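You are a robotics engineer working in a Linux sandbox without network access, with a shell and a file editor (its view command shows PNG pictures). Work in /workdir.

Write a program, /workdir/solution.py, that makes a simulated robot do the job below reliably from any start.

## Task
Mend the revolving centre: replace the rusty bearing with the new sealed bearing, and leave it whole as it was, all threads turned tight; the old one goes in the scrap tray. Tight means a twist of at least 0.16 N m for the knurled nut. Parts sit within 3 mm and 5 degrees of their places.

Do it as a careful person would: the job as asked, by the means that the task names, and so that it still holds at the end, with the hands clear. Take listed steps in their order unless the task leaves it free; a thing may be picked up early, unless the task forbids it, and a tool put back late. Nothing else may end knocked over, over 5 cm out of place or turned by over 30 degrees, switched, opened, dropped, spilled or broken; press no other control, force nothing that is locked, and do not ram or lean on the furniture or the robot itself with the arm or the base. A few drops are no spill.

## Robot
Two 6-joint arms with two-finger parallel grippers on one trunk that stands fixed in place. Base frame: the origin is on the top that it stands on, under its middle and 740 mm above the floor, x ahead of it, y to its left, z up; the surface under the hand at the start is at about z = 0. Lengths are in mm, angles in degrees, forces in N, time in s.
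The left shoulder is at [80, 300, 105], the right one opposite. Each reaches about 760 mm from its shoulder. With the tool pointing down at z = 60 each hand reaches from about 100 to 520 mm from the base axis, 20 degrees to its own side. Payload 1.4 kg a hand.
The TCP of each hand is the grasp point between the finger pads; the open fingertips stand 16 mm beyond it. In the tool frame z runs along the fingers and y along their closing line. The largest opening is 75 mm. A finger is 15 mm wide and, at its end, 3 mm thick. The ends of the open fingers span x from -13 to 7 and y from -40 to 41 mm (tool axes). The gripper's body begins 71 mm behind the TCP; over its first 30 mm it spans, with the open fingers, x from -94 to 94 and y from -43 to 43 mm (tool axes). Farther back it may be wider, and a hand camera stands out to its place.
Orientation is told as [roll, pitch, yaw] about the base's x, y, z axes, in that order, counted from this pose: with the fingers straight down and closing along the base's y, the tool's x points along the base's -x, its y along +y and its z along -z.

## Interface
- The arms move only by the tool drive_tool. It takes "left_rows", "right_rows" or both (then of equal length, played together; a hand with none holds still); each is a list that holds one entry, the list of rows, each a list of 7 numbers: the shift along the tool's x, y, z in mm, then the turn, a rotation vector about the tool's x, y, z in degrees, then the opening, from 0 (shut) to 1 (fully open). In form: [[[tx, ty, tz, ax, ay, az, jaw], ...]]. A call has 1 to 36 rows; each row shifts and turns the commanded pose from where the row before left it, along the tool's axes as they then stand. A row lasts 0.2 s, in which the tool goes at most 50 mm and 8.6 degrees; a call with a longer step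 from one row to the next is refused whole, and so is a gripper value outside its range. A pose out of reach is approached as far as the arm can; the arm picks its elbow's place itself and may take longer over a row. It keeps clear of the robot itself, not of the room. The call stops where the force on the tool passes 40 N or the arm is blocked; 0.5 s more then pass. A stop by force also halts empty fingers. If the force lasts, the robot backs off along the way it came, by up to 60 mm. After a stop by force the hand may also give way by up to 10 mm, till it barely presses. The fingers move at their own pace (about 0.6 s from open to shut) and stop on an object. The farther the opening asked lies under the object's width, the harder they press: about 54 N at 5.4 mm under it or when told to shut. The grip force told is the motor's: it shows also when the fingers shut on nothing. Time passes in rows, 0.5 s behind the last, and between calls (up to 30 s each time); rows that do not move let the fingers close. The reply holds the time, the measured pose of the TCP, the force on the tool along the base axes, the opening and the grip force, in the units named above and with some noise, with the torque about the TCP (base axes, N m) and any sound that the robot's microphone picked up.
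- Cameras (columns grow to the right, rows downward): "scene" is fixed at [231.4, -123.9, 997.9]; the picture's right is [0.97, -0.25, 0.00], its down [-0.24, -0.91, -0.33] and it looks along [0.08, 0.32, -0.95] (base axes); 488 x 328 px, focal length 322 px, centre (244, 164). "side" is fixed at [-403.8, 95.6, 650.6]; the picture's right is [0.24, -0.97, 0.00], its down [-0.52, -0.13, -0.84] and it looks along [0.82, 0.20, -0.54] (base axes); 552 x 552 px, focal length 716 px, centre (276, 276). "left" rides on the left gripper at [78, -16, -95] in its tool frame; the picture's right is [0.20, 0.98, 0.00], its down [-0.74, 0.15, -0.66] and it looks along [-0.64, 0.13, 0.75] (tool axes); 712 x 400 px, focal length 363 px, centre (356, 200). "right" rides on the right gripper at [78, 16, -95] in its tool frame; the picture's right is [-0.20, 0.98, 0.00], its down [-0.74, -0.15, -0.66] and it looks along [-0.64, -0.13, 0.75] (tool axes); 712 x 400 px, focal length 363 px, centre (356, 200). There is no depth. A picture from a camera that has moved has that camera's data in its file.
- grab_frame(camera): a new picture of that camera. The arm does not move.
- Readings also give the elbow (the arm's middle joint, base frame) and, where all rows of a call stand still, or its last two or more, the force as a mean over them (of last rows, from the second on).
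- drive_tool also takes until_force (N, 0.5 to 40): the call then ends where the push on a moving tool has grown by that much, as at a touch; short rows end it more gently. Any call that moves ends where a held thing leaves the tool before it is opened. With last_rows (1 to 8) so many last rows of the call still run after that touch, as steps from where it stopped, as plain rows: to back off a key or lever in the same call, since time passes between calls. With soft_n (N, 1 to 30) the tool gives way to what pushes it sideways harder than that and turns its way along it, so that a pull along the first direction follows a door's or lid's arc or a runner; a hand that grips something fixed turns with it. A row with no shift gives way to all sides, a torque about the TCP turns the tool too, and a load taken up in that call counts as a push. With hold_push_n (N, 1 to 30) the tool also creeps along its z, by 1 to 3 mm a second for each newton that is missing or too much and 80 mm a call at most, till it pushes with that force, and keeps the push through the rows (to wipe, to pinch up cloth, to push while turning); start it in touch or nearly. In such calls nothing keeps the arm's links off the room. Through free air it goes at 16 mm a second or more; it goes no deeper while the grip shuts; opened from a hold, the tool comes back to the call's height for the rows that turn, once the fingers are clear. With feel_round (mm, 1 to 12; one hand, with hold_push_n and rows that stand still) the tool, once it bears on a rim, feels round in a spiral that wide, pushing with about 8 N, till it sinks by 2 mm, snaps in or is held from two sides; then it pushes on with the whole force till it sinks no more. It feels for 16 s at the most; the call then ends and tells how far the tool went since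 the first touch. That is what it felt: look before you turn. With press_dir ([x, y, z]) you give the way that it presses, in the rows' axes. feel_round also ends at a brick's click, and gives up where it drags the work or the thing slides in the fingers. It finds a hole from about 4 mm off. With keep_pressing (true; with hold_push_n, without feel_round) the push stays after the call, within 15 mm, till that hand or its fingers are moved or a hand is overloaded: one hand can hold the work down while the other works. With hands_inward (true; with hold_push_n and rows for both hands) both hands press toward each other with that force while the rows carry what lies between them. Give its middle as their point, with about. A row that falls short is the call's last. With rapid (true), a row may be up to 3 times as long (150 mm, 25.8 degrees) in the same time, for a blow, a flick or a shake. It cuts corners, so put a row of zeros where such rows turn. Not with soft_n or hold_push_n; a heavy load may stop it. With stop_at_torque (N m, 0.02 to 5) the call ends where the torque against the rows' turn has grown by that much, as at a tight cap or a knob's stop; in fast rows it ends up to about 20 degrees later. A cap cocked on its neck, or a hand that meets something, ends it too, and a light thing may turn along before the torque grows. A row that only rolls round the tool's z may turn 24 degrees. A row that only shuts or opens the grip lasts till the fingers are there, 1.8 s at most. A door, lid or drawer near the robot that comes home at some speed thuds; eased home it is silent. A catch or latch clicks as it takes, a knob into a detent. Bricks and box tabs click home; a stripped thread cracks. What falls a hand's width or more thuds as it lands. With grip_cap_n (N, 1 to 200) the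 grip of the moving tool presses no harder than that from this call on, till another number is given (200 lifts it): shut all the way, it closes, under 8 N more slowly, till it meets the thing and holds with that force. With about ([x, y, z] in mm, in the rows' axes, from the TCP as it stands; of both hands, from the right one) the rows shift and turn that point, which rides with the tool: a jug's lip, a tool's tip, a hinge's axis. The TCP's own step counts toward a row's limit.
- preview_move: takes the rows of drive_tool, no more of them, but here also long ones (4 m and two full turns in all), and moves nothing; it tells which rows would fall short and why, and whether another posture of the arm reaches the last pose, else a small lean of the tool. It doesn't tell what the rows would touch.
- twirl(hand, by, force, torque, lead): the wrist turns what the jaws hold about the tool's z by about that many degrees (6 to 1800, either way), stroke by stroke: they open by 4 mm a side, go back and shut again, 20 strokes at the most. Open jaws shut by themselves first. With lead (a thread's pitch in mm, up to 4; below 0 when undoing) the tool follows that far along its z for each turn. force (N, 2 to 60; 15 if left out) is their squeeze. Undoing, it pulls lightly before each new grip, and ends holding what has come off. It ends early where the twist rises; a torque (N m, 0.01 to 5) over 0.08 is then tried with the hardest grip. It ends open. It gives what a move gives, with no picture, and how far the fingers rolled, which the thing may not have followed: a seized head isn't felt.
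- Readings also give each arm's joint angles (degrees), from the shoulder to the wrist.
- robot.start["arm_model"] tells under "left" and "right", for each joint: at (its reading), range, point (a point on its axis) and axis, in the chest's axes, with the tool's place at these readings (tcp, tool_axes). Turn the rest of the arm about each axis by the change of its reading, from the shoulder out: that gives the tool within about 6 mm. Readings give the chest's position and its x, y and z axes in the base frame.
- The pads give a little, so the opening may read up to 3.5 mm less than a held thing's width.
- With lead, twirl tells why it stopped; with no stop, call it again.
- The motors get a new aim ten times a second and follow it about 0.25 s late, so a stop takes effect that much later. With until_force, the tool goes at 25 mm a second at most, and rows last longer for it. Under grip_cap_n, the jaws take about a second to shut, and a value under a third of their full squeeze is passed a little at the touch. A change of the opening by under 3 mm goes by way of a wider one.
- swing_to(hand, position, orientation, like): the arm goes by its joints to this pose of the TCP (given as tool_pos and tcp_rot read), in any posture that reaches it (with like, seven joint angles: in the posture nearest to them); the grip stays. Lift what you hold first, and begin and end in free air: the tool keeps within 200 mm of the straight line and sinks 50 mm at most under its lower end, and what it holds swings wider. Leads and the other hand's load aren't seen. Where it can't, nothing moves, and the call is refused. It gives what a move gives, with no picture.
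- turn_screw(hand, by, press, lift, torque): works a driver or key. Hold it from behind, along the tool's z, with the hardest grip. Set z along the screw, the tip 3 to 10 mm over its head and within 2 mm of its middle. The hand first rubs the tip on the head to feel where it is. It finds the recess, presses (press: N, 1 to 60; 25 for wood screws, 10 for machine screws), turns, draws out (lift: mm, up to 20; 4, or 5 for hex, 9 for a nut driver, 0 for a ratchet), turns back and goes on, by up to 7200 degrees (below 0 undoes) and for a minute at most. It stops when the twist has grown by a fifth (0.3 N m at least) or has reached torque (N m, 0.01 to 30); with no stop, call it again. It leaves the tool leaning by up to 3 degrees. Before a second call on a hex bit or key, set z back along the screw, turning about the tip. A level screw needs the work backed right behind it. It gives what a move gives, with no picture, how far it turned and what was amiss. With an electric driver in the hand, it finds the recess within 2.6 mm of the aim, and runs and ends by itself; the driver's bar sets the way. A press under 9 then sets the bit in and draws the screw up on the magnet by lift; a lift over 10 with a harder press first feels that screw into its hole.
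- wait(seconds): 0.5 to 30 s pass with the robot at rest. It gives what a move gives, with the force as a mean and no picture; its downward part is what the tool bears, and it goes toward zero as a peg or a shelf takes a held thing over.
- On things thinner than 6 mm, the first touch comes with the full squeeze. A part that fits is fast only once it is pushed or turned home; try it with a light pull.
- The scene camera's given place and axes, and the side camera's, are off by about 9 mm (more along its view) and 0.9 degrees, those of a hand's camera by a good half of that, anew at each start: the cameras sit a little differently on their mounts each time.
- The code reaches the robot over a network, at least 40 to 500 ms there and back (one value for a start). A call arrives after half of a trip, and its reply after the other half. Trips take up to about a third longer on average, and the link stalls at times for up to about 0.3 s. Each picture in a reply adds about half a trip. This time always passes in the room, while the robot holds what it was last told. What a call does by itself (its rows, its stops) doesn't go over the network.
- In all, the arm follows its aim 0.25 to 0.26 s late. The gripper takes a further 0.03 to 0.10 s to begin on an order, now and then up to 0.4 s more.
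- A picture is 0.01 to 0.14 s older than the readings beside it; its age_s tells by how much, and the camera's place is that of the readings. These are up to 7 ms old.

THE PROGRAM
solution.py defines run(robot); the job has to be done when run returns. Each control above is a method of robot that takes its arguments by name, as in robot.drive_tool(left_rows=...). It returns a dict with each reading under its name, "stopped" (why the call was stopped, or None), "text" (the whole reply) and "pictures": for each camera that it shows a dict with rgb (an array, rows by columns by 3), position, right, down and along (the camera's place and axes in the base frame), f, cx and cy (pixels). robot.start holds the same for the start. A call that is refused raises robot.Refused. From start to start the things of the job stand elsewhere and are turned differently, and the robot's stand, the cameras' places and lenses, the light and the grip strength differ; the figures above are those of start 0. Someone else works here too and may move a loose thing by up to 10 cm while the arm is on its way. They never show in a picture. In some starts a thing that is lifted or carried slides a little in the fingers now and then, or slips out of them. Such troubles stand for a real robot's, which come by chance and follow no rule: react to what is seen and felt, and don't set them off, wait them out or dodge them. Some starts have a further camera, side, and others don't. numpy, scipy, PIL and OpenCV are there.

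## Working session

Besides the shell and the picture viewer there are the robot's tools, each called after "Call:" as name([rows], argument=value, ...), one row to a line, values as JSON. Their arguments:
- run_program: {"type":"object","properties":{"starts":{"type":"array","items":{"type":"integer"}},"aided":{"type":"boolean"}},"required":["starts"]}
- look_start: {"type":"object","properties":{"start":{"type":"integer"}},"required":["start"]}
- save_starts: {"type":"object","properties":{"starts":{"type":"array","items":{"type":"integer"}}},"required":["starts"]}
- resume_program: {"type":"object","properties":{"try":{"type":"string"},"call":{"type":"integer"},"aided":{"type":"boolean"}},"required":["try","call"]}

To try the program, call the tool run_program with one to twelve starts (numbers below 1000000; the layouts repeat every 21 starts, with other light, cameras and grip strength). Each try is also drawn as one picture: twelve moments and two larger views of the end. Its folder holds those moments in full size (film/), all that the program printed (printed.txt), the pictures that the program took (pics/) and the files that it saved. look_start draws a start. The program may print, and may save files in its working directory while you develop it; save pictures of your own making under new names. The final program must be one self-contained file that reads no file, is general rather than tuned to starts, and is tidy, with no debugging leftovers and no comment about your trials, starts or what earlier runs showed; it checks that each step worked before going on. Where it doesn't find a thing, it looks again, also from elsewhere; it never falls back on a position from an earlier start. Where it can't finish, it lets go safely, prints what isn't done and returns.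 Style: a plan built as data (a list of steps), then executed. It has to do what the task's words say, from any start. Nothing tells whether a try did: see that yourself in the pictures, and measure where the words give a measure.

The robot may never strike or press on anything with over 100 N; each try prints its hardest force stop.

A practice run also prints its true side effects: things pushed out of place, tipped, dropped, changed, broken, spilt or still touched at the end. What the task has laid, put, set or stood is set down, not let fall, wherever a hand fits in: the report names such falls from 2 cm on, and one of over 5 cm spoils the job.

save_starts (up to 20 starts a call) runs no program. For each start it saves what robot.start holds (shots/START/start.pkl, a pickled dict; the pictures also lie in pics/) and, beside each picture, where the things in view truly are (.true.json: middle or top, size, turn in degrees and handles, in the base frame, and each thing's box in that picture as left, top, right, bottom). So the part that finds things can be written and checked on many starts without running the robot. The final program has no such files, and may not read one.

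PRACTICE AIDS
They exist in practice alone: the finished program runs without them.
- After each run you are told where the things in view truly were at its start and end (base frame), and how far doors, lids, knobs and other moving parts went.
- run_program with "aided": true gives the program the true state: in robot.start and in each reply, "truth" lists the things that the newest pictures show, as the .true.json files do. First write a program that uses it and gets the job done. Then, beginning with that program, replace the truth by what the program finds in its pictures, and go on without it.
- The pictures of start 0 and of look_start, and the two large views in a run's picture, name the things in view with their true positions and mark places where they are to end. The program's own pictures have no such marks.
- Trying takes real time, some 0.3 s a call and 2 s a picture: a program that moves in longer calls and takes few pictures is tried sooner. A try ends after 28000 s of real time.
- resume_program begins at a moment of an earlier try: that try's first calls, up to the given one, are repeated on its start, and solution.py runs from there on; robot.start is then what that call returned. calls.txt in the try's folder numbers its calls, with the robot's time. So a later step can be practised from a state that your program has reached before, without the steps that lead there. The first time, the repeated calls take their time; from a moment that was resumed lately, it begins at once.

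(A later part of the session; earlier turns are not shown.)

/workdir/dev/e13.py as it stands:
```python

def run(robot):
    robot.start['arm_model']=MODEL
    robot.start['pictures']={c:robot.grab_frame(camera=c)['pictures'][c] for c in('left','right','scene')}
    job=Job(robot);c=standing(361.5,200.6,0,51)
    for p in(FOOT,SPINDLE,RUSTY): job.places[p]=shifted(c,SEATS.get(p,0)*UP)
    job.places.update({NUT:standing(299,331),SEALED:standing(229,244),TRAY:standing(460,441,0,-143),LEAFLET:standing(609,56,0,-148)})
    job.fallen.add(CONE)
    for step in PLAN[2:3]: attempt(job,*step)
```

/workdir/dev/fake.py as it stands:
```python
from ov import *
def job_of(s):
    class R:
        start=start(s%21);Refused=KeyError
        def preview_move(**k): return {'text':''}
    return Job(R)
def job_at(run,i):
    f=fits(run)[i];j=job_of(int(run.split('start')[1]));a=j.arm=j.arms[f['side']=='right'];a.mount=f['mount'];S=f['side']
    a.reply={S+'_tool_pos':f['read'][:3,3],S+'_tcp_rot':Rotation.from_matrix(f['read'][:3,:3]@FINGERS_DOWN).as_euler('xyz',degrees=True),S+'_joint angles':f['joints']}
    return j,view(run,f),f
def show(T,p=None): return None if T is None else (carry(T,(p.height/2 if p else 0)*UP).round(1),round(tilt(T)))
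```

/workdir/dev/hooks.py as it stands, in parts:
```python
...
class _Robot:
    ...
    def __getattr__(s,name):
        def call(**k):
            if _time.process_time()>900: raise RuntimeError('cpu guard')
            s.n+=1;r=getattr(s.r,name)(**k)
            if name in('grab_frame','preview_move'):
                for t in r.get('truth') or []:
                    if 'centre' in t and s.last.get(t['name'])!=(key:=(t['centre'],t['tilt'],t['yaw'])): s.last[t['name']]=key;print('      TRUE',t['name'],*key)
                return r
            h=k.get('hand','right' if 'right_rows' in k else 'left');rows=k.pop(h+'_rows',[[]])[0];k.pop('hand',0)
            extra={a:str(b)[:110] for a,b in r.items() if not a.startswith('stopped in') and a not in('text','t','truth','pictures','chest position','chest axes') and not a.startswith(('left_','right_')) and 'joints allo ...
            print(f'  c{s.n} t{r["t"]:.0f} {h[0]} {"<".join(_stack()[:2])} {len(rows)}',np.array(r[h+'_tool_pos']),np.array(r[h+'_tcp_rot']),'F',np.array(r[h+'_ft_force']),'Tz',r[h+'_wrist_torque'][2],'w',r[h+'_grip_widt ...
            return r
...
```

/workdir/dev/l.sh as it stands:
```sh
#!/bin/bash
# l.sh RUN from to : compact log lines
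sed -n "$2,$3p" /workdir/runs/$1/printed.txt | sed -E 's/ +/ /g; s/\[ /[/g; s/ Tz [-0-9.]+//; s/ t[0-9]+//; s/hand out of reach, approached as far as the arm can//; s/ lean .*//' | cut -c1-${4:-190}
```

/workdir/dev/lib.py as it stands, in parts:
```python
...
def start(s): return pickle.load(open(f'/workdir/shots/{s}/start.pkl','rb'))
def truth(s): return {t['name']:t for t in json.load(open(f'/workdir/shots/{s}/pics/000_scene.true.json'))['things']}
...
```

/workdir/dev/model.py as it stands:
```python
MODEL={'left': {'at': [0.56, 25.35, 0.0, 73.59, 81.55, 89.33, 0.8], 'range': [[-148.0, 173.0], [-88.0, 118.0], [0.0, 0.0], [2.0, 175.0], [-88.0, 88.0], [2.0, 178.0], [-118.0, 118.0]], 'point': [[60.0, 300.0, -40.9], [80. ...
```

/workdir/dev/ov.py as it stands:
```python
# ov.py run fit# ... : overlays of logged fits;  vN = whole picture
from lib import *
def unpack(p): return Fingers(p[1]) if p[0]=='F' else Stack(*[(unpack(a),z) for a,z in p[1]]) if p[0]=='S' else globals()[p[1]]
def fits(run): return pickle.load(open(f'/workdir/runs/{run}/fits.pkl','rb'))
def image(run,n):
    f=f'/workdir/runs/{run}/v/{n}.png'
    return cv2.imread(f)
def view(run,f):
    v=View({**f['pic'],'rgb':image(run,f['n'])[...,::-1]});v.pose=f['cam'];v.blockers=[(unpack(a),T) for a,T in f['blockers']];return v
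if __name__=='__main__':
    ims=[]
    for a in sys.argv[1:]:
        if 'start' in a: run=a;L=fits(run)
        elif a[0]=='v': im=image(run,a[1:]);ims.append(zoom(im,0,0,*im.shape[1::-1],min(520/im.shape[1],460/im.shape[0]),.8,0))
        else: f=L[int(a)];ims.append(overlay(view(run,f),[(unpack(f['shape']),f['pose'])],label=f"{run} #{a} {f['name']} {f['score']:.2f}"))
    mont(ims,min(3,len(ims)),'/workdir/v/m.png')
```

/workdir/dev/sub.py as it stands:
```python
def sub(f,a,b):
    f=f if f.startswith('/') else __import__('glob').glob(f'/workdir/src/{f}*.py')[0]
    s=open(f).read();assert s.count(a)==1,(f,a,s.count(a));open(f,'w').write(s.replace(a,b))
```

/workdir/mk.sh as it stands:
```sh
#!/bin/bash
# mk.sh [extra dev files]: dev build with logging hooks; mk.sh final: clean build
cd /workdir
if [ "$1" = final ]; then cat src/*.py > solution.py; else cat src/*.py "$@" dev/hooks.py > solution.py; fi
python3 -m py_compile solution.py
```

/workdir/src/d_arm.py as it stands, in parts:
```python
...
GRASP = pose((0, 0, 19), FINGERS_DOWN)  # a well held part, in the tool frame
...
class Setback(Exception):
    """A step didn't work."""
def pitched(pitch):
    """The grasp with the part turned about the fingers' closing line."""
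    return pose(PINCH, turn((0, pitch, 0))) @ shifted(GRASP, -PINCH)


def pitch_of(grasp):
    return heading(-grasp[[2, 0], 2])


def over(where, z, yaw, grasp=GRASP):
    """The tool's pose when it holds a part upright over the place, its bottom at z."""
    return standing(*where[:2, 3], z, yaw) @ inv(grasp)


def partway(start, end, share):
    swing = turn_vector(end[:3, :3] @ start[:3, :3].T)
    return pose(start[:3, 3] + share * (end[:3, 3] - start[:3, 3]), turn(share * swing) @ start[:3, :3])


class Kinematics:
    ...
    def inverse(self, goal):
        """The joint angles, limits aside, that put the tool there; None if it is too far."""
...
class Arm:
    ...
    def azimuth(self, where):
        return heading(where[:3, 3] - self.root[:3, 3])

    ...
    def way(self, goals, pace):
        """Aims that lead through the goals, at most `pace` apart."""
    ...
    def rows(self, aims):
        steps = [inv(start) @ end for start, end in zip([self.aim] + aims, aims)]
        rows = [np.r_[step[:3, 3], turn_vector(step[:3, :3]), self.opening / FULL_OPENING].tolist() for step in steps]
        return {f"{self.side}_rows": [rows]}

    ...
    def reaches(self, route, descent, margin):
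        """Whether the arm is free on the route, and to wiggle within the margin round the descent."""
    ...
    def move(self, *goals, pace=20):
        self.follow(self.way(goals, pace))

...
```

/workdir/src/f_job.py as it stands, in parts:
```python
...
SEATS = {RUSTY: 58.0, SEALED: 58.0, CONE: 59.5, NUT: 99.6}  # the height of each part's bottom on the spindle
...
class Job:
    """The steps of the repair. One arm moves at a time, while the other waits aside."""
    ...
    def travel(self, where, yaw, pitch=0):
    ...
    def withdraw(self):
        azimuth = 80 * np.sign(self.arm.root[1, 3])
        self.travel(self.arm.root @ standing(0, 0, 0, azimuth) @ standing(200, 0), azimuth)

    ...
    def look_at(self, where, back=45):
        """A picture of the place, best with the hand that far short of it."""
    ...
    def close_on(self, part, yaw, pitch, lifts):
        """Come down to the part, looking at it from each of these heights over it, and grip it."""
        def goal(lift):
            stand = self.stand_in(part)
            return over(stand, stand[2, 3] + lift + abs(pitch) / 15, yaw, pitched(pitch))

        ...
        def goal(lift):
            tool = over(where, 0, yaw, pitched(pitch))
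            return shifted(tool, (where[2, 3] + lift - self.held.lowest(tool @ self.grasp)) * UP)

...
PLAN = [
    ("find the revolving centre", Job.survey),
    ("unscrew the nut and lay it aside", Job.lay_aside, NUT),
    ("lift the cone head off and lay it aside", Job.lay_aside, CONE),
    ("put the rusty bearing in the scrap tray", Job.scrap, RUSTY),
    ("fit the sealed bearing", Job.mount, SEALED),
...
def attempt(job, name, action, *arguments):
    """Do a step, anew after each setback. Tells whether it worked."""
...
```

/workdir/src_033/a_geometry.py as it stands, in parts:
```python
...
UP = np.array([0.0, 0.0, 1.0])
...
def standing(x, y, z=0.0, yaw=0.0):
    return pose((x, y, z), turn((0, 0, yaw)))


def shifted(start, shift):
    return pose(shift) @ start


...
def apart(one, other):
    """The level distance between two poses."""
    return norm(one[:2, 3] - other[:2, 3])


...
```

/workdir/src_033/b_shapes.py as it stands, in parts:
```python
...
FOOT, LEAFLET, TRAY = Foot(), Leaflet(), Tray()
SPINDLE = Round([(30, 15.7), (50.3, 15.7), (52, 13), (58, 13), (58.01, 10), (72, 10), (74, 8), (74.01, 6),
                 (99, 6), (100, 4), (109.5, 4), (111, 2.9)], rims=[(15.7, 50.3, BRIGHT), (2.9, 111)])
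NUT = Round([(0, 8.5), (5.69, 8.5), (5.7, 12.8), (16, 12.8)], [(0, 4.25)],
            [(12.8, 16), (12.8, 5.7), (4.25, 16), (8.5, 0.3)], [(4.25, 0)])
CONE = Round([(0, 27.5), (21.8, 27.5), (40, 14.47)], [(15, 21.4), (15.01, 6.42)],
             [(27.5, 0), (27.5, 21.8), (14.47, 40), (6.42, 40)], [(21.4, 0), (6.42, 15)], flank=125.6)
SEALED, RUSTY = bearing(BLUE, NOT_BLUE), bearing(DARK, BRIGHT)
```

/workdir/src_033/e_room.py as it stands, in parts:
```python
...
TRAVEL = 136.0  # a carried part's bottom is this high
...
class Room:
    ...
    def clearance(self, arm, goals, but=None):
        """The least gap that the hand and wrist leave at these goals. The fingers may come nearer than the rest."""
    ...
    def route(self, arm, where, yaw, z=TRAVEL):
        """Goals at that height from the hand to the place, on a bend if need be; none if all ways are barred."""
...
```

```bash
cd /workdir; dev/l.sh 035_start127 1 300 170 | grep -vE "^$|^ sight|settle<|ease<lower"
```

```text
 TRUE sealed bearing [229.0, 244.0, 8.0] 0 72.0
 TRUE cone head [348.0, 192.0, 102.0] 44 -122.0
 TRUE knurled nut [299.0, 331.0, 8.0] 0 -4.0
 TRUE rusty bearing [364.0, 202.0, 66.0] 0 -137.0
 TRUE scrap tray [460.0, 441.0, 15.0] 0 -143.0
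 TRUE leaflet [609.0, 56.0, 133.0] 0 -148.0
 c4 l travel<look_at 6 [338.7 204.8 156. ] [-0.9 -1.3 -18.7] F [-4.9 1.6 -2.3] w 74.9 0.0 
 fit#0 v3 calibrate Fingers 0.88 g [1.1 0. 0.9 -0.5 0.1 1. ] 
 fit#1 v3 sight FOOT+SPINDLE+RUSTY 0.63 g [0.3 -0.3 0.2 0.9 1.3 0.2] 
 fit#2 v3 sight_on_spindle CONE 0.84 g [-1.1 0.4 1.4 -0.4 -2.1] 
 c6 l travel<pick_up 11 [352.7 198.2 151.1] [-0.5 1.4 39.5] F [4. -1.4 2.7] w 74.9 0.0 
 fit#3 v4 sight FOOT+SPINDLE+RUSTY 0.21 g [0.1 -0.1 -0.2 -0.2 -0.2 -0.2] 
 fit#4 v4 sight FOOT+SPINDLE+RUSTY 0.65 g [0.6 0.5 -0.9 0.3 -0. 0.1] 
 fit#5 v4 sight_on_spindle CONE 0.87 g [1.1 -0.5 0. 0. 0. ] 
 fit#6 v5 sight FOOT+SPINDLE+RUSTY 0.74 g [1. -0.2 -0.3 -0.3 -0.4 -0.1] 
 fit#7 v5 sight_on_spindle CONE 0.85 g [-0.1 -0.2 0. 0. -0. ] 
 c12 l shut<close_on 4 [357.1 195.9 103.6] [-0.9 1.7 40.6] F [1.5 -0.7 0.5] w 54.8 45.8 
 c13 l ease<pick_up 22 [361.2 200. 145.8] [-0.4 1.2 41.1] F [-3.3 1.1 -6.9] w 54.8 46.0 
 free_spot [225. 60. 0.]@0
 c14 l travel<look_at 16 [202.5 91.6 165.3] [-1.9 -1.7 -54.2] F [1.7 -3.2 -2.4] w 54.8 46.3 
 TRUE cone head [205.0, 96.0, 162.0] 46 144.0
 fit#8 v6 view CONE 0.83 g [0.1 -0.5 -0.2 -0.7 0. ] held [-6. -0.1 15.9] [-0.7 -43.6 0.3]
 bare v6 True
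 best_stance (-115.48 -39)
 c24 l travel<set_down 15 [210.4 50.5 160.2] [21.1 16.1 -103.7] F [1.3 0.7 -3.7] w 54.8 46.0 
 c25 l set_down<park 8 [222.7 52.1 57. ] [2.8 36. -113.7] F [0.1 0.4 0.3] w 3.6 0.0 {'stopped': 'stopped in row 8 (left hand): the held thing left the tool; the commanded
Setback in 'lift the cone head off and lay it aside': stopped in row 8 (left hand): the held thing left the tool; the commanded pose is now the measured one.
 TRUE cone head [266.0, -83.0, 20.0] 0 95.0
 best_stance (-54.68 0)
 c27 l rise<look_at 8 [220.5 57.7 142.5] [18.3 23. -105.4] F [2. -2.1 0.5] w 0.0 37.4 
 c28 l travel<look_at 13 [203.3 96.3 150.8] [-1.3 1.1 -55.9] F [1.8 -3.4 2.7] w 74.7 0.0 
 fit#9 v7 sight CONE 0.17 g [0.8 -0. -0.6 -0.8 -4. -0.2 0.5] 
Looking further: the part isn't where it was.
 c30 l travel<look_at 16 [344.5 209.5 153. ] [-1.3 -0.3 -18.3] F [-2.8 0.3 -1.2] w 74.7 0.1 
 fit#10 v8 sight FOOT+SPINDLE+RUSTY 0.81 g [0. 0.4 -0.1 -1.4 0.8 0. ] 
 fit#11 v8 sight_on_spindle CONE 0.35 g [0.6 0.6 0.5 -1.3 -0.8] 
Looking further: the part isn't where it was.
 c32 l travel<withdraw 26 [91.6 492.2 151.2] [-1.8 0.9 80.4] F [-0.2 -3. -1.5] w 74.7 0.0 
 candidates v9 CONE ((0.60 [234. 221.4 0. ]@135) (0.43 [373.5 189.7 0. ]@-72) (0.32 [14.2 -38.1 0. ]@17))
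 best_stance None
 c34 l travel<withdraw 5 [91.1 493.5 151.7] [-1.8 0.7 80.3] F [-0.3 -1.7 -1.2] w 74.7 0.0 
 best_stance None
 c35 r travel<withdraw 5 [94.3 -496.7 153.9] [-0.2 0.1 -80. ] F [-0.1 1.5 -1.1] w 74.9 0.1 
 best_stance None
 c36 l travel<look_at 21 [189.6 241.5 153.1] [-2.3 0.1 -24.3] F [-1.3 1.5 0.1] w 74.7 0.1 
 fit#12 v10 sight CONE 0.30 g [-0.1 -0.2 0.6 -1.4 1.3 -0.1 -0.1] 
Looking further: the part isn't where it was.
 c38 l travel<look_at 11 [100.3 184.1 155.2] [-2. -4.1 -69.8] F [1.2 -0.1 1. ] w 74.7 0.1 
 candidates v11 CONE ((0.87 [288.6 -68.1 0. ]@-6) (0.76 [288.6 -68.1 0. ]@2) (0.31 [405.6 226.4 0. ]@13))
 best_stance (-58.15 0)
 c41 l travel<look_at 20 [261. -28.1 154.7] [-2. -7.6 -57.7] F [-3.3 6. -3.1] w 74.7 0.1 
 fit#13 v12 sight CONE 0.89 g [0.3 -0.1 -1. -1.4 -0.9 -0. 0. ] 
 best_stance (-61.55 0)
 c44 l travel<pick_up 6 [261.6 -72.8 159.5] [-2.2 -13.6 -60.6] F [-3.3 5.9 -3.4] w 74.7 0.1 
 TRUE cone head [173.0, -66.0, 20.0] 0 94.0
 fit#14 v13 sight CONE 0.05 g [0. -0.1 0.2 -1.2 0.1 -0.2 -0.6] 
Setback in 'lift the cone head off and lay it aside': the part isn't where it was.
 c47 l rise<look_at 7 [265.9 -80.1 137.9] [-1.9 -10.5 -61. ] F [0. 0.4 -2. ] w 74.7 0.0 
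 c48 l rise<look_at 1 [265.4 -78.7 153.9] [-1.9 -12.6 -61. ] F [1. -2.3 1.6] w 74.7 0.1 
 c49 l travel<look_at 22 [347.5 208.8 146.9] [-1.2 1.6 -17.8] F [5. -1.8 1.8] w 74.7 0.1 
 fit#15 v14 sight FOOT+SPINDLE+RUSTY 0.81 g [-0.9 0.7 -0.4 0. -0.4 0. ] 
 fit#16 v14 sight_on_spindle CONE 0.36 g [2. 0.5 0.4 -1.2 -0.9] 
Looking further: the part isn't where it was.
 c51 l travel<withdraw 26 [95.9 491.5 153.9] [-1.2 0.4 79.9] F [-0.3 -1.9 -1.6] w 74.7 0.1 
 candidates v15 CONE ((0.59 [233.8 221.4 0. ]@131) (0.52 [181.8 -91.1 0. ]@3) (0.39 [362.5 179.6 0. ]@4))
 best_stance None
 c53 l travel<withdraw 5 [96. 492.8 154.7] [-1.3 0.1 80. ] F [0.1 -1.8 -1.6] w 74.7 0.0 
 best_stance None
 c54 r travel<withdraw 5 [94.2 -497.2 154.8] [-0.2 -0.1 -79.9] F [0.5 -0.7 -0.4] w 74.9 0.0 
 best_stance None
 c55 l travel<look_at 21 [191.7 240. 150.7] [-1.9 0.6 -24.7] F [-1.6 1.6 -1.6] w 74.7 0.1 
 fit#17 v16 sight CONE 0.32 g [-0.1 -0.1 0.7 -1.4 1.6 -0. -0. ] 
Looking further: the part isn't where it was.
 c57 l travel<withdraw 22 [96. 491.9 152.5] [-1.1 0.3 79.8] F [-0.1 -3.2 -2.5] w 74.7 0.1 
 best_stance (59.73 0)
 c59 r travel<look_at 29 [155.1 -133.7 153. ] [0.7 0.7 59.9] F [0.2 -2.6 -2.8] w 74.9 0.1 
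 fit#18 v17 calibrate Fingers 0.88 g [-0.4 -1.3 -0.3 1.5 0.2 1.1] 
 fit#19 v17 sight CONE 0.89 g [-0.6 -0.2 0.4 -0.3 1.8 -0. -0. ] 
 best_stance (63.57 0)
 c62 r travel<pick_up 6 [177.2 -67.9 152.3] [0.9 -1.6 63. ] F [-1.9 -4.4 -2.2] w 74.9 0.1 
 fit#20 v18 sight CONE 0.83 g [0.2 -0.2 -0.3 -0.2 0.5 0. -0. ] 
 fit#21 v19 sight CONE 0.83 g [-0. -0.1 -0.3 -0.4 0.2 0. -0. ] 
 fit#22 v20 sight CONE 0.85 g [0. -0. -0.1 -0.4 0.3 -0. -0. ] 
 c69 r shut<close_on 4 [173.8 -57.7 21.3] [2. -1. 63.7] F [-1.5 -1.4 -0.4] w 55.4 14.8 
 c70 r rise<pick_up 12 [176.6 -54. 139.2] [2. 0.2 63.8] F [0.8 -0.4 -6.4] w 54.6 15.4 
 c71 r rise<pick_up 1 [177.3 -52.6 153.9] [2. -0.5 63.9] F [0.1 -0.4 -5.3] w 54.6 15.1 
 free_spot [180. -30. 0.]@0
 c72 r travel<look_at 5 [164.5 -66.7 147.7] [2. -0.3 65.3] F [2.3 2.5 -2.2] w 54.6 15.5 
 TRUE cone head [164.0, -73.0, 144.0] 3 96.0
 fit#23 v21 view CONE 0.81 g [-0.1 -0.3 0.9 0.2 0. ] held [-0.3 -0.3 21.2] [0.2 -0.9 -0. ]
 bare v21 True
 best_stance (66.02 0)
 c75 r travel<set_down 6 [180.6 -30.2 149.1] [2. -1.2 65.6] F [-2.8 -4.5 -7.8] w 54.6 15.6 
 c76 r set_down<park 7 [180.4 -26.8 63.3] [2. -1.5 65.6] F [-0.2 -0.1 -2.6] w 54.6 15.8 
 TRUE cone head [182.0, -33.0, 60.0] 3 97.0
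 fit#24 v22 view CONE 0.75 g [-0. -0.3 0.9 0.3 0.1] held [-0.2 -0.3 21.2] [0.3 -0.8 -0. ]
 c78 r set_down<park 5 [181. -25.7 35.7] [2. -1.8 65.6] F [-0.2 0.2 -1.9] w 54.6 15.5 
 c83 r open<let_go 3 [179.9 -27.7 24.3] [1.9 -1.6 65.9] F [-0.9 -0.7 -1. ] w 54.6 15.7 
 c84 r open<let_go 3 [179.9 -27.7 24.4] [1.9 -1.6 65.9] F [0.1 -0.2 -0.3] w 75.0 0.1 
 TRUE cone head [181.0, -37.0, 20.0] 0 97.0
 fit#25 v23 sight CONE 0.80 g [0.1 1.1 -0.1 0.2 -0.2 -0. ] 
 c86 r rise<travel 11 [178.9 -25.3 148.1] [0.2 -1. 66.3] F [0.9 -0.2 -1.8] w 75.0 0.0 
 c87 r travel<withdraw 32 [93.2 -490.2 151.5] [-1.6 -0.9 -79. ] F [-0.2 3.1 -2. ] w 75.0 0.0 
 best_stance (-69.77 0)
 c89 l travel<look_at 35 [166.2 14.7 151.8] [-2.2 -1. -69.2] F [-1.5 3.7 -2.4] w 74.7 0.2 
 fit#26 v24 sight CONE 0.87 g [0.9 -0.1 -0.7 -0.1 -0.3 -0. ] 
 best_stance (-70.29 0)
 c92 l travel<pick_up 6 [179.7 -28.8 154.3] [-2.2 -4.3 -69.6] F [-1.6 4.8 -2.5] w 74.7 0.1 
 fit#27 v25 sight CONE 0.87 g [0.5 -0.1 -1. -0.7 -0.2 -0. ] 
 fit#28 v26 sight CONE 0.84 g [0.6 0.2 -0.4 -0.1 0. -0. ] 
 fit#29 v27 sight CONE 0.83 g [0.2 -0.3 -0.2 -0. -0.1 -0. ] 
 c100 l shut<close_on 4 [173.4 -35.4 21.3] [-2.2 -0.7 -70.4] F [-0.7 3.9 -0.4] w 54.8 14.8 
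 c101 l rise<pick_up 12 [176.5 -37.9 131. ] [-2.4 -2. -70.2] F [0.5 -0.2 -5.9] w 54.8 15.0 
 c102 l rise<pick_up 1 [175.9 -37.5 142.8] [-2.4 -3.3 -70.1] F [-0.2 -1.3 -6. ] w 54.8 14.6 
 c103 l rise<pick_up 1 [175.4 -36.2 156.2] [-2.4 -5.2 -70.1] F [0.3 0.1 -5.6] w 54.8 14.9 
 free_spot [285. 75. 0.]@0
 c104 l travel<look_at 9 [254. 102.2 142.3] [-2.1 1.8 -45. ] F [3.9 -2.9 -2.7] w 54.8 14.5 
 TRUE cone head [259.0, 100.0, 143.0] 2 122.0
 fit#30 v28 view CONE 0.83 g [0.3 -0.3 -0.1 0. 0. ] held [0.8 -0.2 18.7] [0. 0.1 0. ]
 bare v28 True
 best_stance (-44.99 0)
 c107 l rise<travel 1 [254.5 100.5 146.2] [-2.1 1.5 -44.9] F [-2.7 2.9 -6.4] w 54.8 14.9 
 c108 l travel<set_down 6 [283.2 73.3 144.7] [-2.2 -0.5 -44.6] F [-3.3 1.6 -6. ] w 54.8 15.0 
 c109 l set_down<park 7 [282.6 73.9 56.8] [-2.2 0.1 -44.4] F [-0.6 -0.2 -1.8] w 54.8 15.1 
 TRUE cone head [289.0, 71.0, 57.0] 0 123.0
 fit#31 v29 view CONE 0.83 g [0.3 -0.3 -0.1 0.1 0. ] held [0.7 -0.2 18.7] [0.1 0.1 0. ]
 c111 l set_down<park 5 [284.6 72. 31. ] [-2.2 -0.6 -44.4] F [-0.7 -0.5 -1.6] w 54.8 14.5 
 c116 l open<let_go 3 [283.1 72.7 19.1] [-2.1 -0.2 -44.6] F [-1. 1.6 -1.2] w 54.8 14.6 
 c117 l open<let_go 3 [283.5 72.7 19.2] [-2.1 -0.3 -44.5] F [1.1 0.9 -0.5] w 74.8 0.1 
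 TRUE cone head [289.0, 73.0, 20.0] 0 123.0
 fit#32 v30 sight CONE 0.82 g [-0.1 0.2 0.1 -0.3 -0.1 -0. ] 
Done: lift the cone head off and lay it aside.
cpu 270 views 30
```

```bash
cd /workdir/dev && cp -r ../src ../src_035
cat > ed.py <<'E'
from sub import sub
sub('d_','''    WIGGLE = np.array([1.6, -2.0, 0.0, 2.6, -1.6, 1.4, 0.0])
''','''    WIGGLE = np.array([1.6, -2.0, 0.0, 2.6, -1.6, 1.4, 0.0])
    CLOSEST = 118.0  # the raised hand keeps this far from the shoulder
''')
sub('d_','''    def aim_for(self, goal):''','''    def around(self, azimuth, reach):
        return self.root @ standing(0, 0, 0, azimuth) @ standing(reach, 0)

    def above(self, where, z, yaw):
        """The pose of the raised hand, as nearly over the place as the shoulder lets it come."""
        return over(self.around(self.azimuth(where), max(apart(where, self.root), self.CLOSEST)), z, yaw)

    def aim_for(self, goal):''')
sub('e_','''        stances, heights = [], np.r_[TRAVEL, where[2, 3] + (85, 50, 22, 0)]
''','''        stances = []
''')
sub('e_','''            descent = [over(where, z, yaw, pitched(pitch)) for z in heights]
''','''            descent = [over(where, where[2, 3] + lift, yaw, pitched(pitch)) for lift in (HOVER, 22, 0)]
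            descent[:0] = [partway(arm.above(where, TRAVEL, yaw), descent[0], share) for share in (0, 0.35, 0.7)]
''')
sub('e_','''TRAVEL = 136.0  # a carried part's bottom is this high
''','''TRAVEL = 136.0  # a carried part's bottom is this high
HOVER = 50.0  # from this height down the hand keeps its pitch
''')
sub('e_','''apart(where, arm.root)), 118, 150)''','''apart(where, arm.root)), arm.CLOSEST, 150)''')
sub('e_','''                point = arm.root @ standing(0, 0, 0, arm.azimuth(point)) @ standing(reach, 0)
                goals.append(over(point, z, arm.azimuth(point) + np.interp(share, (0, 1), turns)))
''','''                azimuth = arm.azimuth(point)
                goals.append(over(arm.around(azimuth, reach), z, azimuth + np.interp(share, (0, 1), turns)))
''')
sub('f_','''        """Lift the hand, keeping as much of its pitch as the arm can."""
        pitch, yaw, z = pitch_of(inv(self.arm.tool)), self.arm.yaw, TRAVEL
        here = self.arm.tool @ pitched(pitch)
''','''        """Lift the hand, and turn it upright once it is clear of the table."""
        here, yaw, z = self.arm.tool @ GRASP, self.arm.yaw, TRAVEL
''')
sub('f_','''            goals = [over(here, z, yaw, pitched(share * pitch)) for share in (1, 0.5, 0)]
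            self.arm.move(max(goals, key=lambda goal: min(self.room.clearance(self.arm, [goal]), 0)), pace=12)
''','''            hover = [shifted(self.arm.tool, HOVER * UP)] if self.height < HOVER else []
            self.arm.move(*hover, self.arm.above(here, z, yaw), pace=12)
''')
sub('f_','''    def travel(self, where, yaw, pitch=0):''','''    def travel(self, where, yaw):''')
sub('f_','''        z = TRAVEL + 20 * self.askew
        if not (route := self.room.route(self.arm, where, yaw, z)):
            raise Setback("there is no free way")
        self.arm.move(*route, over(route[-1] @ GRASP, z, yaw, pitched(pitch)), pace=25)
''','''        if not (route := self.room.route(self.arm, where, yaw, TRAVEL + 20 * self.askew)):
            raise Setback("there is no free way")
        self.arm.move(*route, route[-1], pace=25)
''')
sub('f_','''self.travel(self.arm.root @ standing(0, 0, 0, azimuth) @ standing(200, 0), azimuth)''','''self.travel(self.arm.around(azimuth, 200), azimuth)''')
sub('f_','''self.look_at(arm.root @ standing(0, 0, 0, azimuth) @ standing(170, 0))''','''self.look_at(arm.around(azimuth, 170))''')
sub('f_','''        self.travel(where, *stance)
''','''        yaw, pitch = stance
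        self.travel(where, yaw)
''')
sub('f_','''self.close_on(part, *stance, (35, 0) if mounted else (55, 20, 0))''','''self.close_on(part, yaw, pitch, (35, 0) if mounted else (HOVER + 5, 20, 0))''')
sub('f_','''        self.travel(where, yaw, pitch)
        self.arm.move(goal(40), pace=15)''','''        self.travel(where, yaw)
        self.arm.move(goal(HOVER - 10), pace=15)''')
E
python3 ed.py && cd .. && grep -n "TRUE" runs/031_start117/printed.txt | tail -12; grep -nE "^  c(39[0-9]|40[0-9]|48[5-9]|49[0-3]) " runs/031_start117/printed.txt | cut -c1-110; head -3 runs/032_start117/calls.txt; grep -E "leaflet|sight \[21" runs/031_start117/printed.txt | head -5
```

```text
428:      TRUE cone head [215.0, 301.0, 134.0] 0 -90.0
435:      TRUE cone head [215.0, 300.0, 136.0] 0 -90.0
454:      TRUE sealed bearing [215.0, 300.0, 66.0] 0 -113.0
455:      TRUE cone head [215.0, 300.0, 79.0] 0 -90.0
474:      TRUE knurled nut [219.0, 204.0, 8.0] 0 -72.0
515:      TRUE knurled nut [219.0, 304.0, 141.0] 8 56.0
523:      TRUE knurled nut [217.0, 297.0, 126.0] 0 57.0
529:      TRUE knurled nut [215.0, 298.0, 125.0] 0 58.0
538:      TRUE knurled nut [216.0, 297.0, 118.0] 6 57.0
546:      TRUE knurled nut [199.0, 295.0, 112.0] 99 -76.0
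554:      TRUE knurled nut [59.0, 214.0, 8.0] 0 -162.0
564:      TRUE red tape gun [189.0, -906.0, 29.0] 0 10.0
401:  c392 t768 l rise<look_at 7 [214.2 298.7 149. ] [0.3 2.2 0.2] F [-0.6  0.8 -2.1] Tz -0.01 w 61.8 0.1 
402:  c393 t772 l travel<look_at 14 [154.8 145.4 153. ] [ -0.1   3.9 -58.3] F [-1.   3.1 -3. ] Tz -0.05 w 74.8
406:  c396 t775 l travel<pick_up 6 [177.  104.1 153.1] [ -0.1   3.8 -58.1] F [-1.6  2.5 -2.3] Tz 0.02 w 74.8 0
407:  c397 t780 l settle<close_on 21 [182.7 102.1  75.9] [  0.3   3.  -57.8] F [0.5 0.5 0.1] Tz 0.06 w 74.8 0.
410:  c399 t784 l settle<close_on 18 [182.8 103.2  39.1] [  0.2   3.2 -58.1] F [-0.3  0.7 -0.1] Tz 0.0 w 74.8 
413:  c401 t789 l settle<close_on 17 [182.6 102.1  19.5] [  0.2   2.9 -58.2] F [-0.7  1.1 -0.4] Tz 0.03 w 74.8
416:  c403 t792 l shut<close_on 4 [182.5 101.9  19.5] [  0.1   2.9 -58.2] F [ 0.   0.6 -0.2] Tz 0.0 w 55.2 17.
417:  c404 t795 l rise<pick_up 12 [186.5  98.2 141.8] [  0.1   3.7 -58.2] F [ 0.   1.1 -6.2] Tz 0.01 w 55.2 17
418:  c405 t796 l rise<pick_up 1 [184.8 101.2 152.9] [  0.    1.6 -58.2] F [ 0.9  0.3 -6.8] Tz -0.02 w 55.2 17
419:  c406 t800 l travel<mount 18 [220.  299.  150.6] [ 0.6  0.7 -0.2] F [ 3.8 -1.7 -2.7] Tz 0.03 w 55.2 17.6 
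425:  c408 t806 l settle<mount 17 [217.1 301.1 129.6] [0.5 4.  0.1] F [ 0.2 -0.3 -3.1] Tz 0.05 w 55.2 17.7 
426:  c409 t810 l settle<mount 16 [215.8 299.9 133.8] [ 0.5  3.2 -0.2] F [-0.2 -0.7 -3. ] Tz 0.0 w 55.2 17.8 
544:  c485 t966 l open<let_go 3 [214.2 303.2 126.5] [ -2.9   8.1 -90.4] F [-1.3  0.  -2.1] Tz -0.04 w 25.2 15.
545:  c486 t968 l open<let_go 3 [214. 303. 127.] [ -2.8   8.1 -90. ] F [-1.1  1.5 -2.6] Tz -0.01 w 45.5 0.0 
552:  c488 t970 l rise<look_at 2 [210.6 300.2 147.5] [  4.2   7.6 -89.8] F [ 0.   0.9 -1.8] Tz -0.03 w 45.5 0.
553:  c489 t974 l travel<look_at 14 [194.3 304.3 150.6] [1.  0.2 0.3] F [-1.  -1.2 -0.7] Tz -0.03 w 75.3 0.1 
560:  c491 t980 l travel<withdraw 18 [ 94.1 490.7 150.1] [ 0.6  4.4 79. ] F [ 0.9 -2.3 -1.7] Tz -0.03 w 75.3 0
    fit#0 v3 leaflet LEAFLET 0.40 g [ 0.5  1.7  0.2 -0.9] 
    leaflet v3  (0.40 [517.4 409.8   0. ]@-94)
      TRUE leaflet [484.0, 408.0, 133.0] 0 -94.0
    fit#1 v3 leaflet LEAFLET 0.40 g [ 0.5  1.7  0.2 -0.9] 
    leaflet v3  (0.40 [517.4 409.8   0. ]@-94)head: cannot open 'runs/032_start117/calls.txt' for reading: No such file or directory
```

```bash
cd /workdir/dev && python3 - <<'E'
from sub import sub
sub('f_','shifted(self.arm.tool, HOVER * UP)]','shifted(self.arm.tool, (HOVER - self.height) * UP)]')
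E
cd .. && grep -E "TRUE scrap tray" runs/031_start117/printed.txt | tail -1; grep -E "sight \[21[3-7]" runs/031_start117/printed.txt | tail -1
cat > dev/e14.py <<'E'

def run(robot):
    robot.start['arm_model']=MODEL
    robot.start['pictures']={c:robot.grab_frame(camera=c)['pictures'][c] for c in('left','right','scene')}
    job=Job(robot);c=standing(215,300,0,-90)
    for p in(FOOT,SPINDLE,SEALED,CONE): job.places[p]=shifted(c,SEATS.get(p,0)*UP)
    job.places.update({LEAFLET:standing(484,408,0,-94)})
    job.fallen.add(NUT)
    for step in PLAN[6:7]: attempt(job,*step)
E
./mk.sh dev/model.py dev/e14.py
```

```text
      TRUE scrap tray [265.0, 548.0, 15.0] 0 -60.0
    sight [215.3 300.1  -0. ]@-91 grasp at [188.3 302.1 133.2] lean [-0.5 -3.8  2.4]
```

Call:
resume_program(try="031_start117", call=490, aided=true)

```text
start 117: the program ran to its end; ended at 2239 s after 340 calls; force stops 0; side effects: none; picture: runs/036_start117/film.png
truly, at the start (base frame, mm): sealed bearing middle [149.0, 217.0, 8.0], turned 159.0 degrees; cone head middle [215.0, 300.0, 79.0], turned -90.0 degrees; knurled nut middle [215.0, 300.0, 108.0], turned -90.0 degrees; scrap top [267.0, 547.0, 4.0], turned -60.0 degrees; leaflet middle [484.0, 408.0, 133.0], turned -94.0 degrees; scrap tray middle [267.0, 547.0, 15.0], turned -60.0 degrees
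truly, at the end (base frame, mm): sealed bearing middle [215.0, 300.0, 66.0], turned -113.0 degrees; cone head middle [215.0, 300.0, 79.0], turned -90.0 degrees; knurled nut middle [59.0, 214.0, 8.0], turned -162.0 degrees; rusty bearing middle [269.0, 550.0, 12.0], turned -42.0 degrees; scrap top [265.0, 548.0, 4.0], turned -60.0 degrees; scrap tray middle [265.0, 548.0, 15.0], turned -60.0 degrees; red tape gun middle [189.0, -906.0, 29.0], turned 10.0 degrees; bolt box middle [100.0, -1050.0, 16.0], turned -6.0 degrees; bush box middle [230.0, -1050.0, 17.0], turned -6.0 degrees; leaflet middle [484.0, 408.0, 133.0], turned -94.0 degrees
```

```bash
cd /workdir; dev/l.sh 036_start117 1 300 230 | grep -vE "^$|^ sight|ease<lower" | head -50; grep ^cpu runs/036_start117/printed.txt; cat dev/e12.py; ls runs | tail -8
```

```text
 TRUE sealed bearing [215.0, 300.0, 66.0] 0 -113.0
 TRUE cone head [215.0, 300.0, 79.0] 0 -90.0
 TRUE knurled nut [59.0, 214.0, 8.0] 0 -162.0
 TRUE rusty bearing [269.0, 550.0, 12.0] 0 -42.0
 TRUE scrap tray [265.0, 548.0, 15.0] 0 -60.0
 TRUE leaflet [484.0, 408.0, 133.0] 0 -94.0
 TRUE red tape gun [189.0, -906.0, 29.0] 0 10.0
 c4 l travel<look_at 5 [194.2 301.2 153.7] [-0.1 -1.4 0.9] F [-0.8 0.5 -2.5] w 74.9 0.0 
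 fit#0 v3 calibrate Fingers 0.88 g [0.1 0.7 -0.9 0.6 -0.1 0.7] 
 fit#1 v3 sight FOOT+SPINDLE+SEALED+CONE 0.83 g [-0.2 -0.9 0.1 0. -0.5 -0.4] 
 fit#2 v3 sight_on_spindle NUT 0.47 g [0.2 -0.3 -0.8 -0.7 -0.1] 
Looking further: the part isn't where it was.
 c6 l travel<withdraw 18 [90.6 489.2 150. ] [0. 4.9 81. ] F [0.7 -3.5 -1.9] w 74.9 0.1 
 candidates v4 NUT ((0.62 [66.3 202.3 0. ]@-21) (0.47 [224.8 233.3 0. ]@-6) (0.44 [208.4 322. 0. ]@19))
 best_stance (-86.23 0)
 c9 l travel<look_at 36 [3.1 379.1 150.2] [-5.3 -4.9 176.3] F [0.3 0.9 2.4] w 74.9 0.0 {'left ': 'row 17 (row 17: joint 4 at its end (1 is at the shoulder); short by 3.0 mm and 1.0 degrees)'}
Looking further: the arm falls short.
 best_stance (-62.04 -39)
 c11 l travel<look_at 31 [184.5 253.9 153.9] [-0.2 -2. -19.9] F [-1.9 0.4 -2.1] w 74.9 0.0 
 fit#3 v5 sight NUT 0.50 g [-0.1 -0.1 -0. -0.6 1.2 -0.1 -0.1] 
Looking further: the part isn't where it was.
 c13 l travel<look_at 12 [111. 186.2 156.5] [0.6 -3.8 -68.7] F [2. 1.2 0.8] w 74.9 0.1 
 candidates v6 NUT ((0.30 [225.4 255. 0. ]@29) (0.17 [402.2 216.2 0. ]@1) (0.16 [692.3 118. 0. ]@-2))
 best_stance None
 c15 l travel<withdraw 27 [94.7 492.1 148.3] [-0.5 4.7 80.1] F [-0.2 -3.4 -2.4] w 74.9 0.0 
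 best_stance None
 c16 r travel<withdraw 5 [94.4 -495.9 154. ] [0. 0.1 -80.1] F [-0.5 1.2 -0.6] w 74.8 0.1 
 best_stance None
 c17 l travel<look_at 20 [190.9 267.5 154.1] [-0.2 -4.4 -14.1] F [1.6 1.3 1.6] w 74.9 0.1 
 fit#4 v7 sight NUT 0.51 g [0. -0.1 -0.1 -0.8 -0.3 -0. -0.1] 
Looking further: the part isn't where it was.
 c19 l travel<look_at 6 [172.9 228.3 154.8] [0.2 -4.4 -33.7] F [2.3 0.2 0.5] w 74.9 0.1 
 candidates v8 NUT ((0.29 [217. 254.2 0. ]@5) (0.23 [311.3 333.2 0. ]@25) (0.22 [389.6 216. 0. ]@21))
 best_stance (87.50 0)
 c23 l travel<look_at 10 [267.4 333.6 152.3] [0.3 3.3 8.7] F [-2.8 -1.5 -2. ] w 74.9 0.0 
 fit#5 v9 sight NUT 0.38 g [0.1 0.6 -0.5 3.9 -0.7 -0. -0.7] 
Looking further: the part isn't where it was.
 c25 l travel<look_at 7 [194.3 305.3 155.7] [0.2 -4.6 1.5] F [1.1 1.2 2. ] w 74.9 0.0 
 candidates v10 NUT ((0.28 [209.9 247.3 0. ]@15) (0.26 [289.8 306.7 0. ]@21) (0.23 [234.9 502.3 0. ]@17))
 best_stance None
 c27 l travel<withdraw 18 [93.8 491. 148.4] [-0.3 4.9 80.7] F [0.8 -1.7 -1. ] w 74.9 0.0 
 best_stance None
 c28 r travel<withdraw 5 [94.8 -497.6 155.3] [0. -0.2 -80.1] F [0.7 0.6 -0.7] w 74.8 0.1 
 best_stance None
 c29 l travel<look_at 18 [247.2 308.5 155.4] [-0.9 2.7 2.8] F [-2.5 0.4 -2.4] w 74.9 0.1 
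 fit#6 v11 sight NUT 0.38 g [0. -0.2 0.1 -2.5 -0.1 -0. -0.4] 
Looking further: the part isn't where it was.
 best_stance (49.12 0)
 c32 l travel<look_at 9 [205.2 469.6 155.7] [-0.4 3.5 50.5] F [-2.1 -2.6 -2.5] w 74.9 0.0 
 fit#7 v12 sight NUT 0.56 g [-0.6 0.7 -1. 2.8 2.2 -0.1 -0.1] 
cpu 928 views 97

def run(robot):
    a=Arm(robot,'left')
    a.move(over(standing(240,300),TRAVEL,0))
    for az in (0,-70):
      for r in (60,75,90,105,120,140):
        out=[]
        for turned in (0,45,90,135):
            s=''
            for pitch in (13,0,-13,-26,-39,-46):
                w=a.root@standing(0,0,0,az)@standing(r,0);g=over(w,0,az+turned,pitched(pitch))
                if a.kinematics.leeway(a.kinematics.inverse(g))<3: s+='j';continue
                t=robot.preview_move(**a.rows([shifted(g,60*toward(az)+30*UP),g]))['text']
                s+='.' if 'every row' in t else 'B' if 'would meet' in t else '?'
            out.append(s)
        print(az,r,*out)
033_start131
033_start132
033_start133
033_start134
033_start135
034_start127
035_start127
036_start117
```

```bash
cd /workdir/dev && python3 - <<'E'
from sub import sub
sub('f_','product((back, 0, 110), (0, 45, -45, 90, -90))','product((back, 0, 110), (0, 25, -25, 50, -50, 90, -90))')
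sub('e_','''        start = arm.tool @ GRASP
''','''        start = arm.tool @ GRASP
        if abs(arm.azimuth(where) - arm.azimuth(start)) > 175:
            return []
''')
E
cat > d34.py <<'E'
from fake import *
j=job_of(12);t=truth(12);P=j.places;w=lambda n:standing(*t[n]['centre'][:2],0,t[n]['yaw'])
P[FOOT]=P[SPINDLE]=w('cone head');a=j.arm=j.arms[0]
T=over(a.around(80,200),TRAVEL,80)
a.reply={'left_tool_pos':T[:3,3],'left_tcp_rot':[0,0,80],'left_joint angles':a.kinematics.inverse(T)}
j.view=lambda:None
def tr(where,yaw):
    r=j.room.route(a,where,yaw);J=[a.kinematics.inverse(x) for x in a.way(r,25)]
    print('  vantage az %.0f r %.0f turned %.0f'%(a.azimuth(r[-1]),apart(r[-1],a.root),yaw-a.azimuth(r[-1])),'leeway %.0f'%min(map(a.kinematics.leeway,J)),'min r %.0f'%min(apart(x,a.root) for x in a.way(r,25)),end='')
j.travel=tr;a.aim=T
for az in(-110,-86,-50,0,50,90):
  for r in(75,98):
    print(az,r,end='')
    try: j.look_at(a.around(az,r))
    except Setback as e: print(' ',e,end='')
    print(flush=True)
E
timeout 500 python3 d34.py
```

```text
-110 75  vantage az -73 r 118 turned -87 leeway 1 min r 100
-110 98  vantage az -83 r 118 turned -77 leeway -2 min r 83
-86 75  vantage az -49 r 118 turned -87 leeway 2 min r 107
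-86 98  vantage az -59 r 118 turned -77 leeway 2 min r 108
-50 75  vantage az -79 r 118 turned 54 leeway -2 min r 78
-50 98  vantage az -68 r 118 turned 43 leeway 2 min r 105
0 75  vantage az -29 r 118 turned 54 leeway 2 min r 108
0 98  vantage az -18 r 118 turned 43 leeway 3 min r 113
50 75  vantage az 21 r 118 turned 54 leeway 3 min r 112
50 98  vantage az 32 r 118 turned 43 leeway 3 min r 114
90 75  vantage az 61 r 118 turned 54 leeway 3 min r 115
90 98  vantage az 72 r 118 turned 43 leeway 3 min r 115
```

```bash
cd /workdir/dev && python3 - <<'E'
from sub import sub
sub('e_','''        if abs(arm.azimuth(where) - arm.azimuth(start)) > 175:
            return []
''','')
sub('e_','''                point = partway(start, where, share)
                reach = max(apart(point, arm.root) - bend * np.sin(np.pi * share), nearest)
                azimuth = arm.azimuth(point)
''','''                reach = max(apart(partway(start, where, share), arm.root) - bend * np.sin(np.pi * share), nearest)
                azimuth = np.interp(share, (0, 1), (arm.azimuth(start), arm.azimuth(where)))
''')
E
timeout 500 python3 d34.py; cd ..; sed -i 's/^def run(robot):/TRIES=3\ndef run(robot):/' dev/e14.py; sed -i "s/process_time()>900/process_time()>globals().get('GUARD',700)/" dev/hooks.py; echo "GUARD=130" >> dev/e14.py; ./mk.sh dev/model.py dev/e14.py
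```

```text
-110 75  vantage az -139 r 118 turned 54 leeway 3 min r 112
-110 98  vantage az -128 r 118 turned 43 leeway 3 min r 113
-86 75  vantage az -115 r 118 turned 54 leeway 3 min r 113
-86 98  vantage az -104 r 118 turned 43 leeway 3 min r 114
-50 75  vantage az -79 r 118 turned 54 leeway 3 min r 113
-50 98  vantage az -68 r 118 turned 43 leeway 3 min r 114
0 75  vantage az -29 r 118 turned 54 leeway 3 min r 114
0 98  vantage az -18 r 118 turned 43 leeway 3 min r 115
50 75  vantage az 21 r 118 turned 54 leeway 3 min r 115
50 98  vantage az 32 r 118 turned 43 leeway 3 min r 115
90 75  vantage az 61 r 118 turned 54 leeway 3 min r 115
90 98  vantage az 72 r 118 turned 43 leeway 3 min r 115
```

Call:
resume_program(try="031_start117", call=490, aided=true)

```text
start 117: the program ran to its end; ended at 1120 s after 197 calls; force stops 0; side effects: none; picture: runs/037_start117/film.png
truly, at the start (base frame, mm): sealed bearing middle [149.0, 217.0, 8.0], turned 159.0 degrees; cone head middle [215.0, 300.0, 79.0], turned -90.0 degrees; knurled nut middle [215.0, 300.0, 108.0], turned -90.0 degrees; scrap top [267.0, 547.0, 4.0], turned -60.0 degrees; leaflet middle [484.0, 408.0, 133.0], turned -94.0 degrees; scrap tray middle [267.0, 547.0, 15.0], turned -60.0 degrees
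truly, at the end (base frame, mm): cone head middle [215.0, 300.0, 79.0], turned -90.0 degrees; knurled nut middle [59.0, 214.0, 8.0], turned -162.0 degrees; rusty bearing middle [269.0, 550.0, 12.0], turned -42.0 degrees; scrap top [265.0, 548.0, 4.0], turned -60.0 degrees; scrap tray middle [265.0, 548.0, 15.0], turned -60.0 degrees; leaflet middle [484.0, 408.0, 133.0], turned -94.0 degrees; red tape gun middle [189.0, -906.0, 29.0], turned 10.0 degrees
```

```bash
cd /workdir; dev/l.sh 037_start117 1 300 230 | grep -vE "^$|^ sight|ease<lower" | head -70; grep ^cpu runs/037_start117/printed.txt
```

```text
 TRUE cone head [215.0, 300.0, 79.0] 0 -90.0
 TRUE knurled nut [59.0, 214.0, 8.0] 0 -162.0
 TRUE rusty bearing [269.0, 550.0, 12.0] 0 -42.0
 TRUE scrap tray [265.0, 548.0, 15.0] 0 -60.0
 TRUE leaflet [484.0, 408.0, 133.0] 0 -94.0
 TRUE red tape gun [189.0, -906.0, 29.0] 0 10.0
 c4 l travel<look_at 5 [193.8 301.4 153.2] [-0.1 -1.2 1.2] F [-0.8 2.3 -2.6] w 74.9 0.0 
 fit#0 v3 calibrate Fingers 0.87 g [0.1 0.7 -0.9 0.6 -0.1 0.7] 
 fit#1 v3 sight FOOT+SPINDLE+SEALED+CONE 0.85 g [-0.2 -1. 0.1 0. -0.7 -0.4] 
 fit#2 v3 sight_on_spindle NUT 0.40 g [0.2 -0.4 -0.8 -0.7 0.1] 
Looking further: the part isn't where it was.
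 c6 l travel<withdraw 18 [89.9 489.4 149.9] [0.1 4.7 81.1] F [0.3 -3. -2.2] w 74.9 0.1 
 candidates v4 NUT ((0.62 [66.4 202.5 0. ]@-22) (0.51 [224.8 233.4 0. ]@-1) (0.45 [208.3 322.1 0. ]@21))
 best_stance None
 c161 l travel<withdraw 5 [90.6 490.5 150.6] [0. 4.3 81.1] F [-2.5 -2.6 -2.5] w 74.9 0.1 
Traceback (most recent call last):
 File "solution.py", line 1625, in run
 try: _run(_Robot(robot))
 ~~~~^^^^^^^^^^^^^^^
 File "solution.py", line 1555, in run
 for step in PLAN[6:7]: attempt(job,*step)
 ~~~~~~~^^^^^^^^^^^
 File "solution.py", line 1530, in attempt
 action(job, *arguments)
 ~~~~~~^^^^^^^^^^^^^^^^^
 File "solution.py", line 1480, in mount
 self.locate(part)
 ~~~~~~~~~~~^^^^^^
 File "solution.py", line 1233, in locate
 if self.stance(part):
 ~~~~~~~~~~~^^^^^^
 File "solution.py", line 1218, in stance
 return self.room.best_stance(self.arm, self.stand_in(part), part, cost)
 ~~~~~~~~~~~~~~~~~~~~~^^^^^^^^^^^^^^^^^^^^^^^^^^^^^^^^^^^^^^^^^^^
 File "solution.py", line 1603, in _f
 r=g(s,*a,**k);print(' ',name,f'v{s.view.n}' if cls is Overview else '',_name(a[0]) if a and name=='candidates' else '',_show(r));return r
 File "solution.py", line 959, in best_stance
 if route and total < best and arm.reaches(route, descent, margin):
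 ~~~~~~~~~~~^^^^^^^^^^^^^^^^^^^^^^^^
 File "solution.py", line 779, in reaches
 return self.free(aims)
 ~~~~~~~~~^^^^^^
 File "solution.py", line 770, in free
 return "would meet" not in self.robot.preview_move(**self.rows(aims))["text"]
 ~~~~~~~~~~~~~~~~~~~~~~~^^^^^^^^^^^^^^^^^^^
 File "solution.py", line 1611, in call
 if _time.process_time()>globals().get('GUARD',700): raise RuntimeError('cpu guard')
 ^^^^^^^^^^^^^^^^^^^^^^^^^^^^^^^
RuntimeError: cpu guard
cpu 132 views 4
cpu 132 views 4
```

```bash
cd /workdir && cat > dev/e15.py <<'E'

def run(robot):
    robot.start['arm_model']=MODEL
    robot.start['pictures']={c:robot.grab_frame(camera=c)['pictures'][c] for c in('left','right')}
    job=Job(robot);c=standing(215,300,0,-90);a=job.arm
    for p in(FOOT,SPINDLE,SEALED,CONE): job.places[p]=shifted(c,SEATS.get(p,0)*UP)
    job.withdraw()
    P=lambda aims:robot.preview_move(**a.rows(aims))['text'][:300].replace('\n',' ')
    where=standing(66.4,202.5);az=a.azimuth(where)
    for turned,pitch in((0,0),(30,0),(30,-13),(45,-13),(45,-26),(-45,-13)):
        yaw=az+turned;route=job.room.route(a,where,yaw)
        d=[over(where,l,yaw,pitched(pitch)) for l in(50,22,0)];d[:0]=[partway(a.above(where,TRAVEL,yaw),d[0],s) for s in(0,.35,.7)]
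        print(turned,pitch,len(route),[round(apart(g,a.root)) for g in route])
        R=[a.aim_for(g) for g in route]
        print('  route',P(R));print('  descent',P(R+[a.aim_for(g) for g in d]))
        f=a.free;a.free=lambda aims:print('  all',len(aims),P(aims));a.reaches(route,d,6);a.free=f
E
./mk.sh dev/model.py dev/e15.py
```

```text
(no output)
```

Call:
resume_program(try="031_start117", call=490, aided=true)

```text
start 117: the program ran to its end; ended at 983 s after 21 calls; force stops 0; side effects: none; picture: runs/038_start117/film.png
truly, at the start (base frame, mm): sealed bearing middle [149.0, 217.0, 8.0], turned 159.0 degrees; cone head middle [215.0, 300.0, 79.0], turned -90.0 degrees; knurled nut middle [215.0, 300.0, 108.0], turned -90.0 degrees; scrap top [267.0, 547.0, 4.0], turned -60.0 degrees; leaflet middle [484.0, 408.0, 133.0], turned -94.0 degrees; scrap tray middle [267.0, 547.0, 15.0], turned -60.0 degrees
truly, at the end (base frame, mm): cone head middle [215.0, 300.0, 79.0], turned -90.0 degrees; knurled nut middle [59.0, 214.0, 8.0], turned -162.0 degrees; rusty bearing middle [269.0, 550.0, 12.0], turned -42.0 degrees; scrap top [265.0, 548.0, 4.0], turned -60.0 degrees; scrap tray middle [265.0, 548.0, 15.0], turned -60.0 degrees; leaflet middle [484.0, 408.0, 133.0], turned -94.0 degrees; red tape gun middle [189.0, -906.0, 29.0], turned 10.0 degrees
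```

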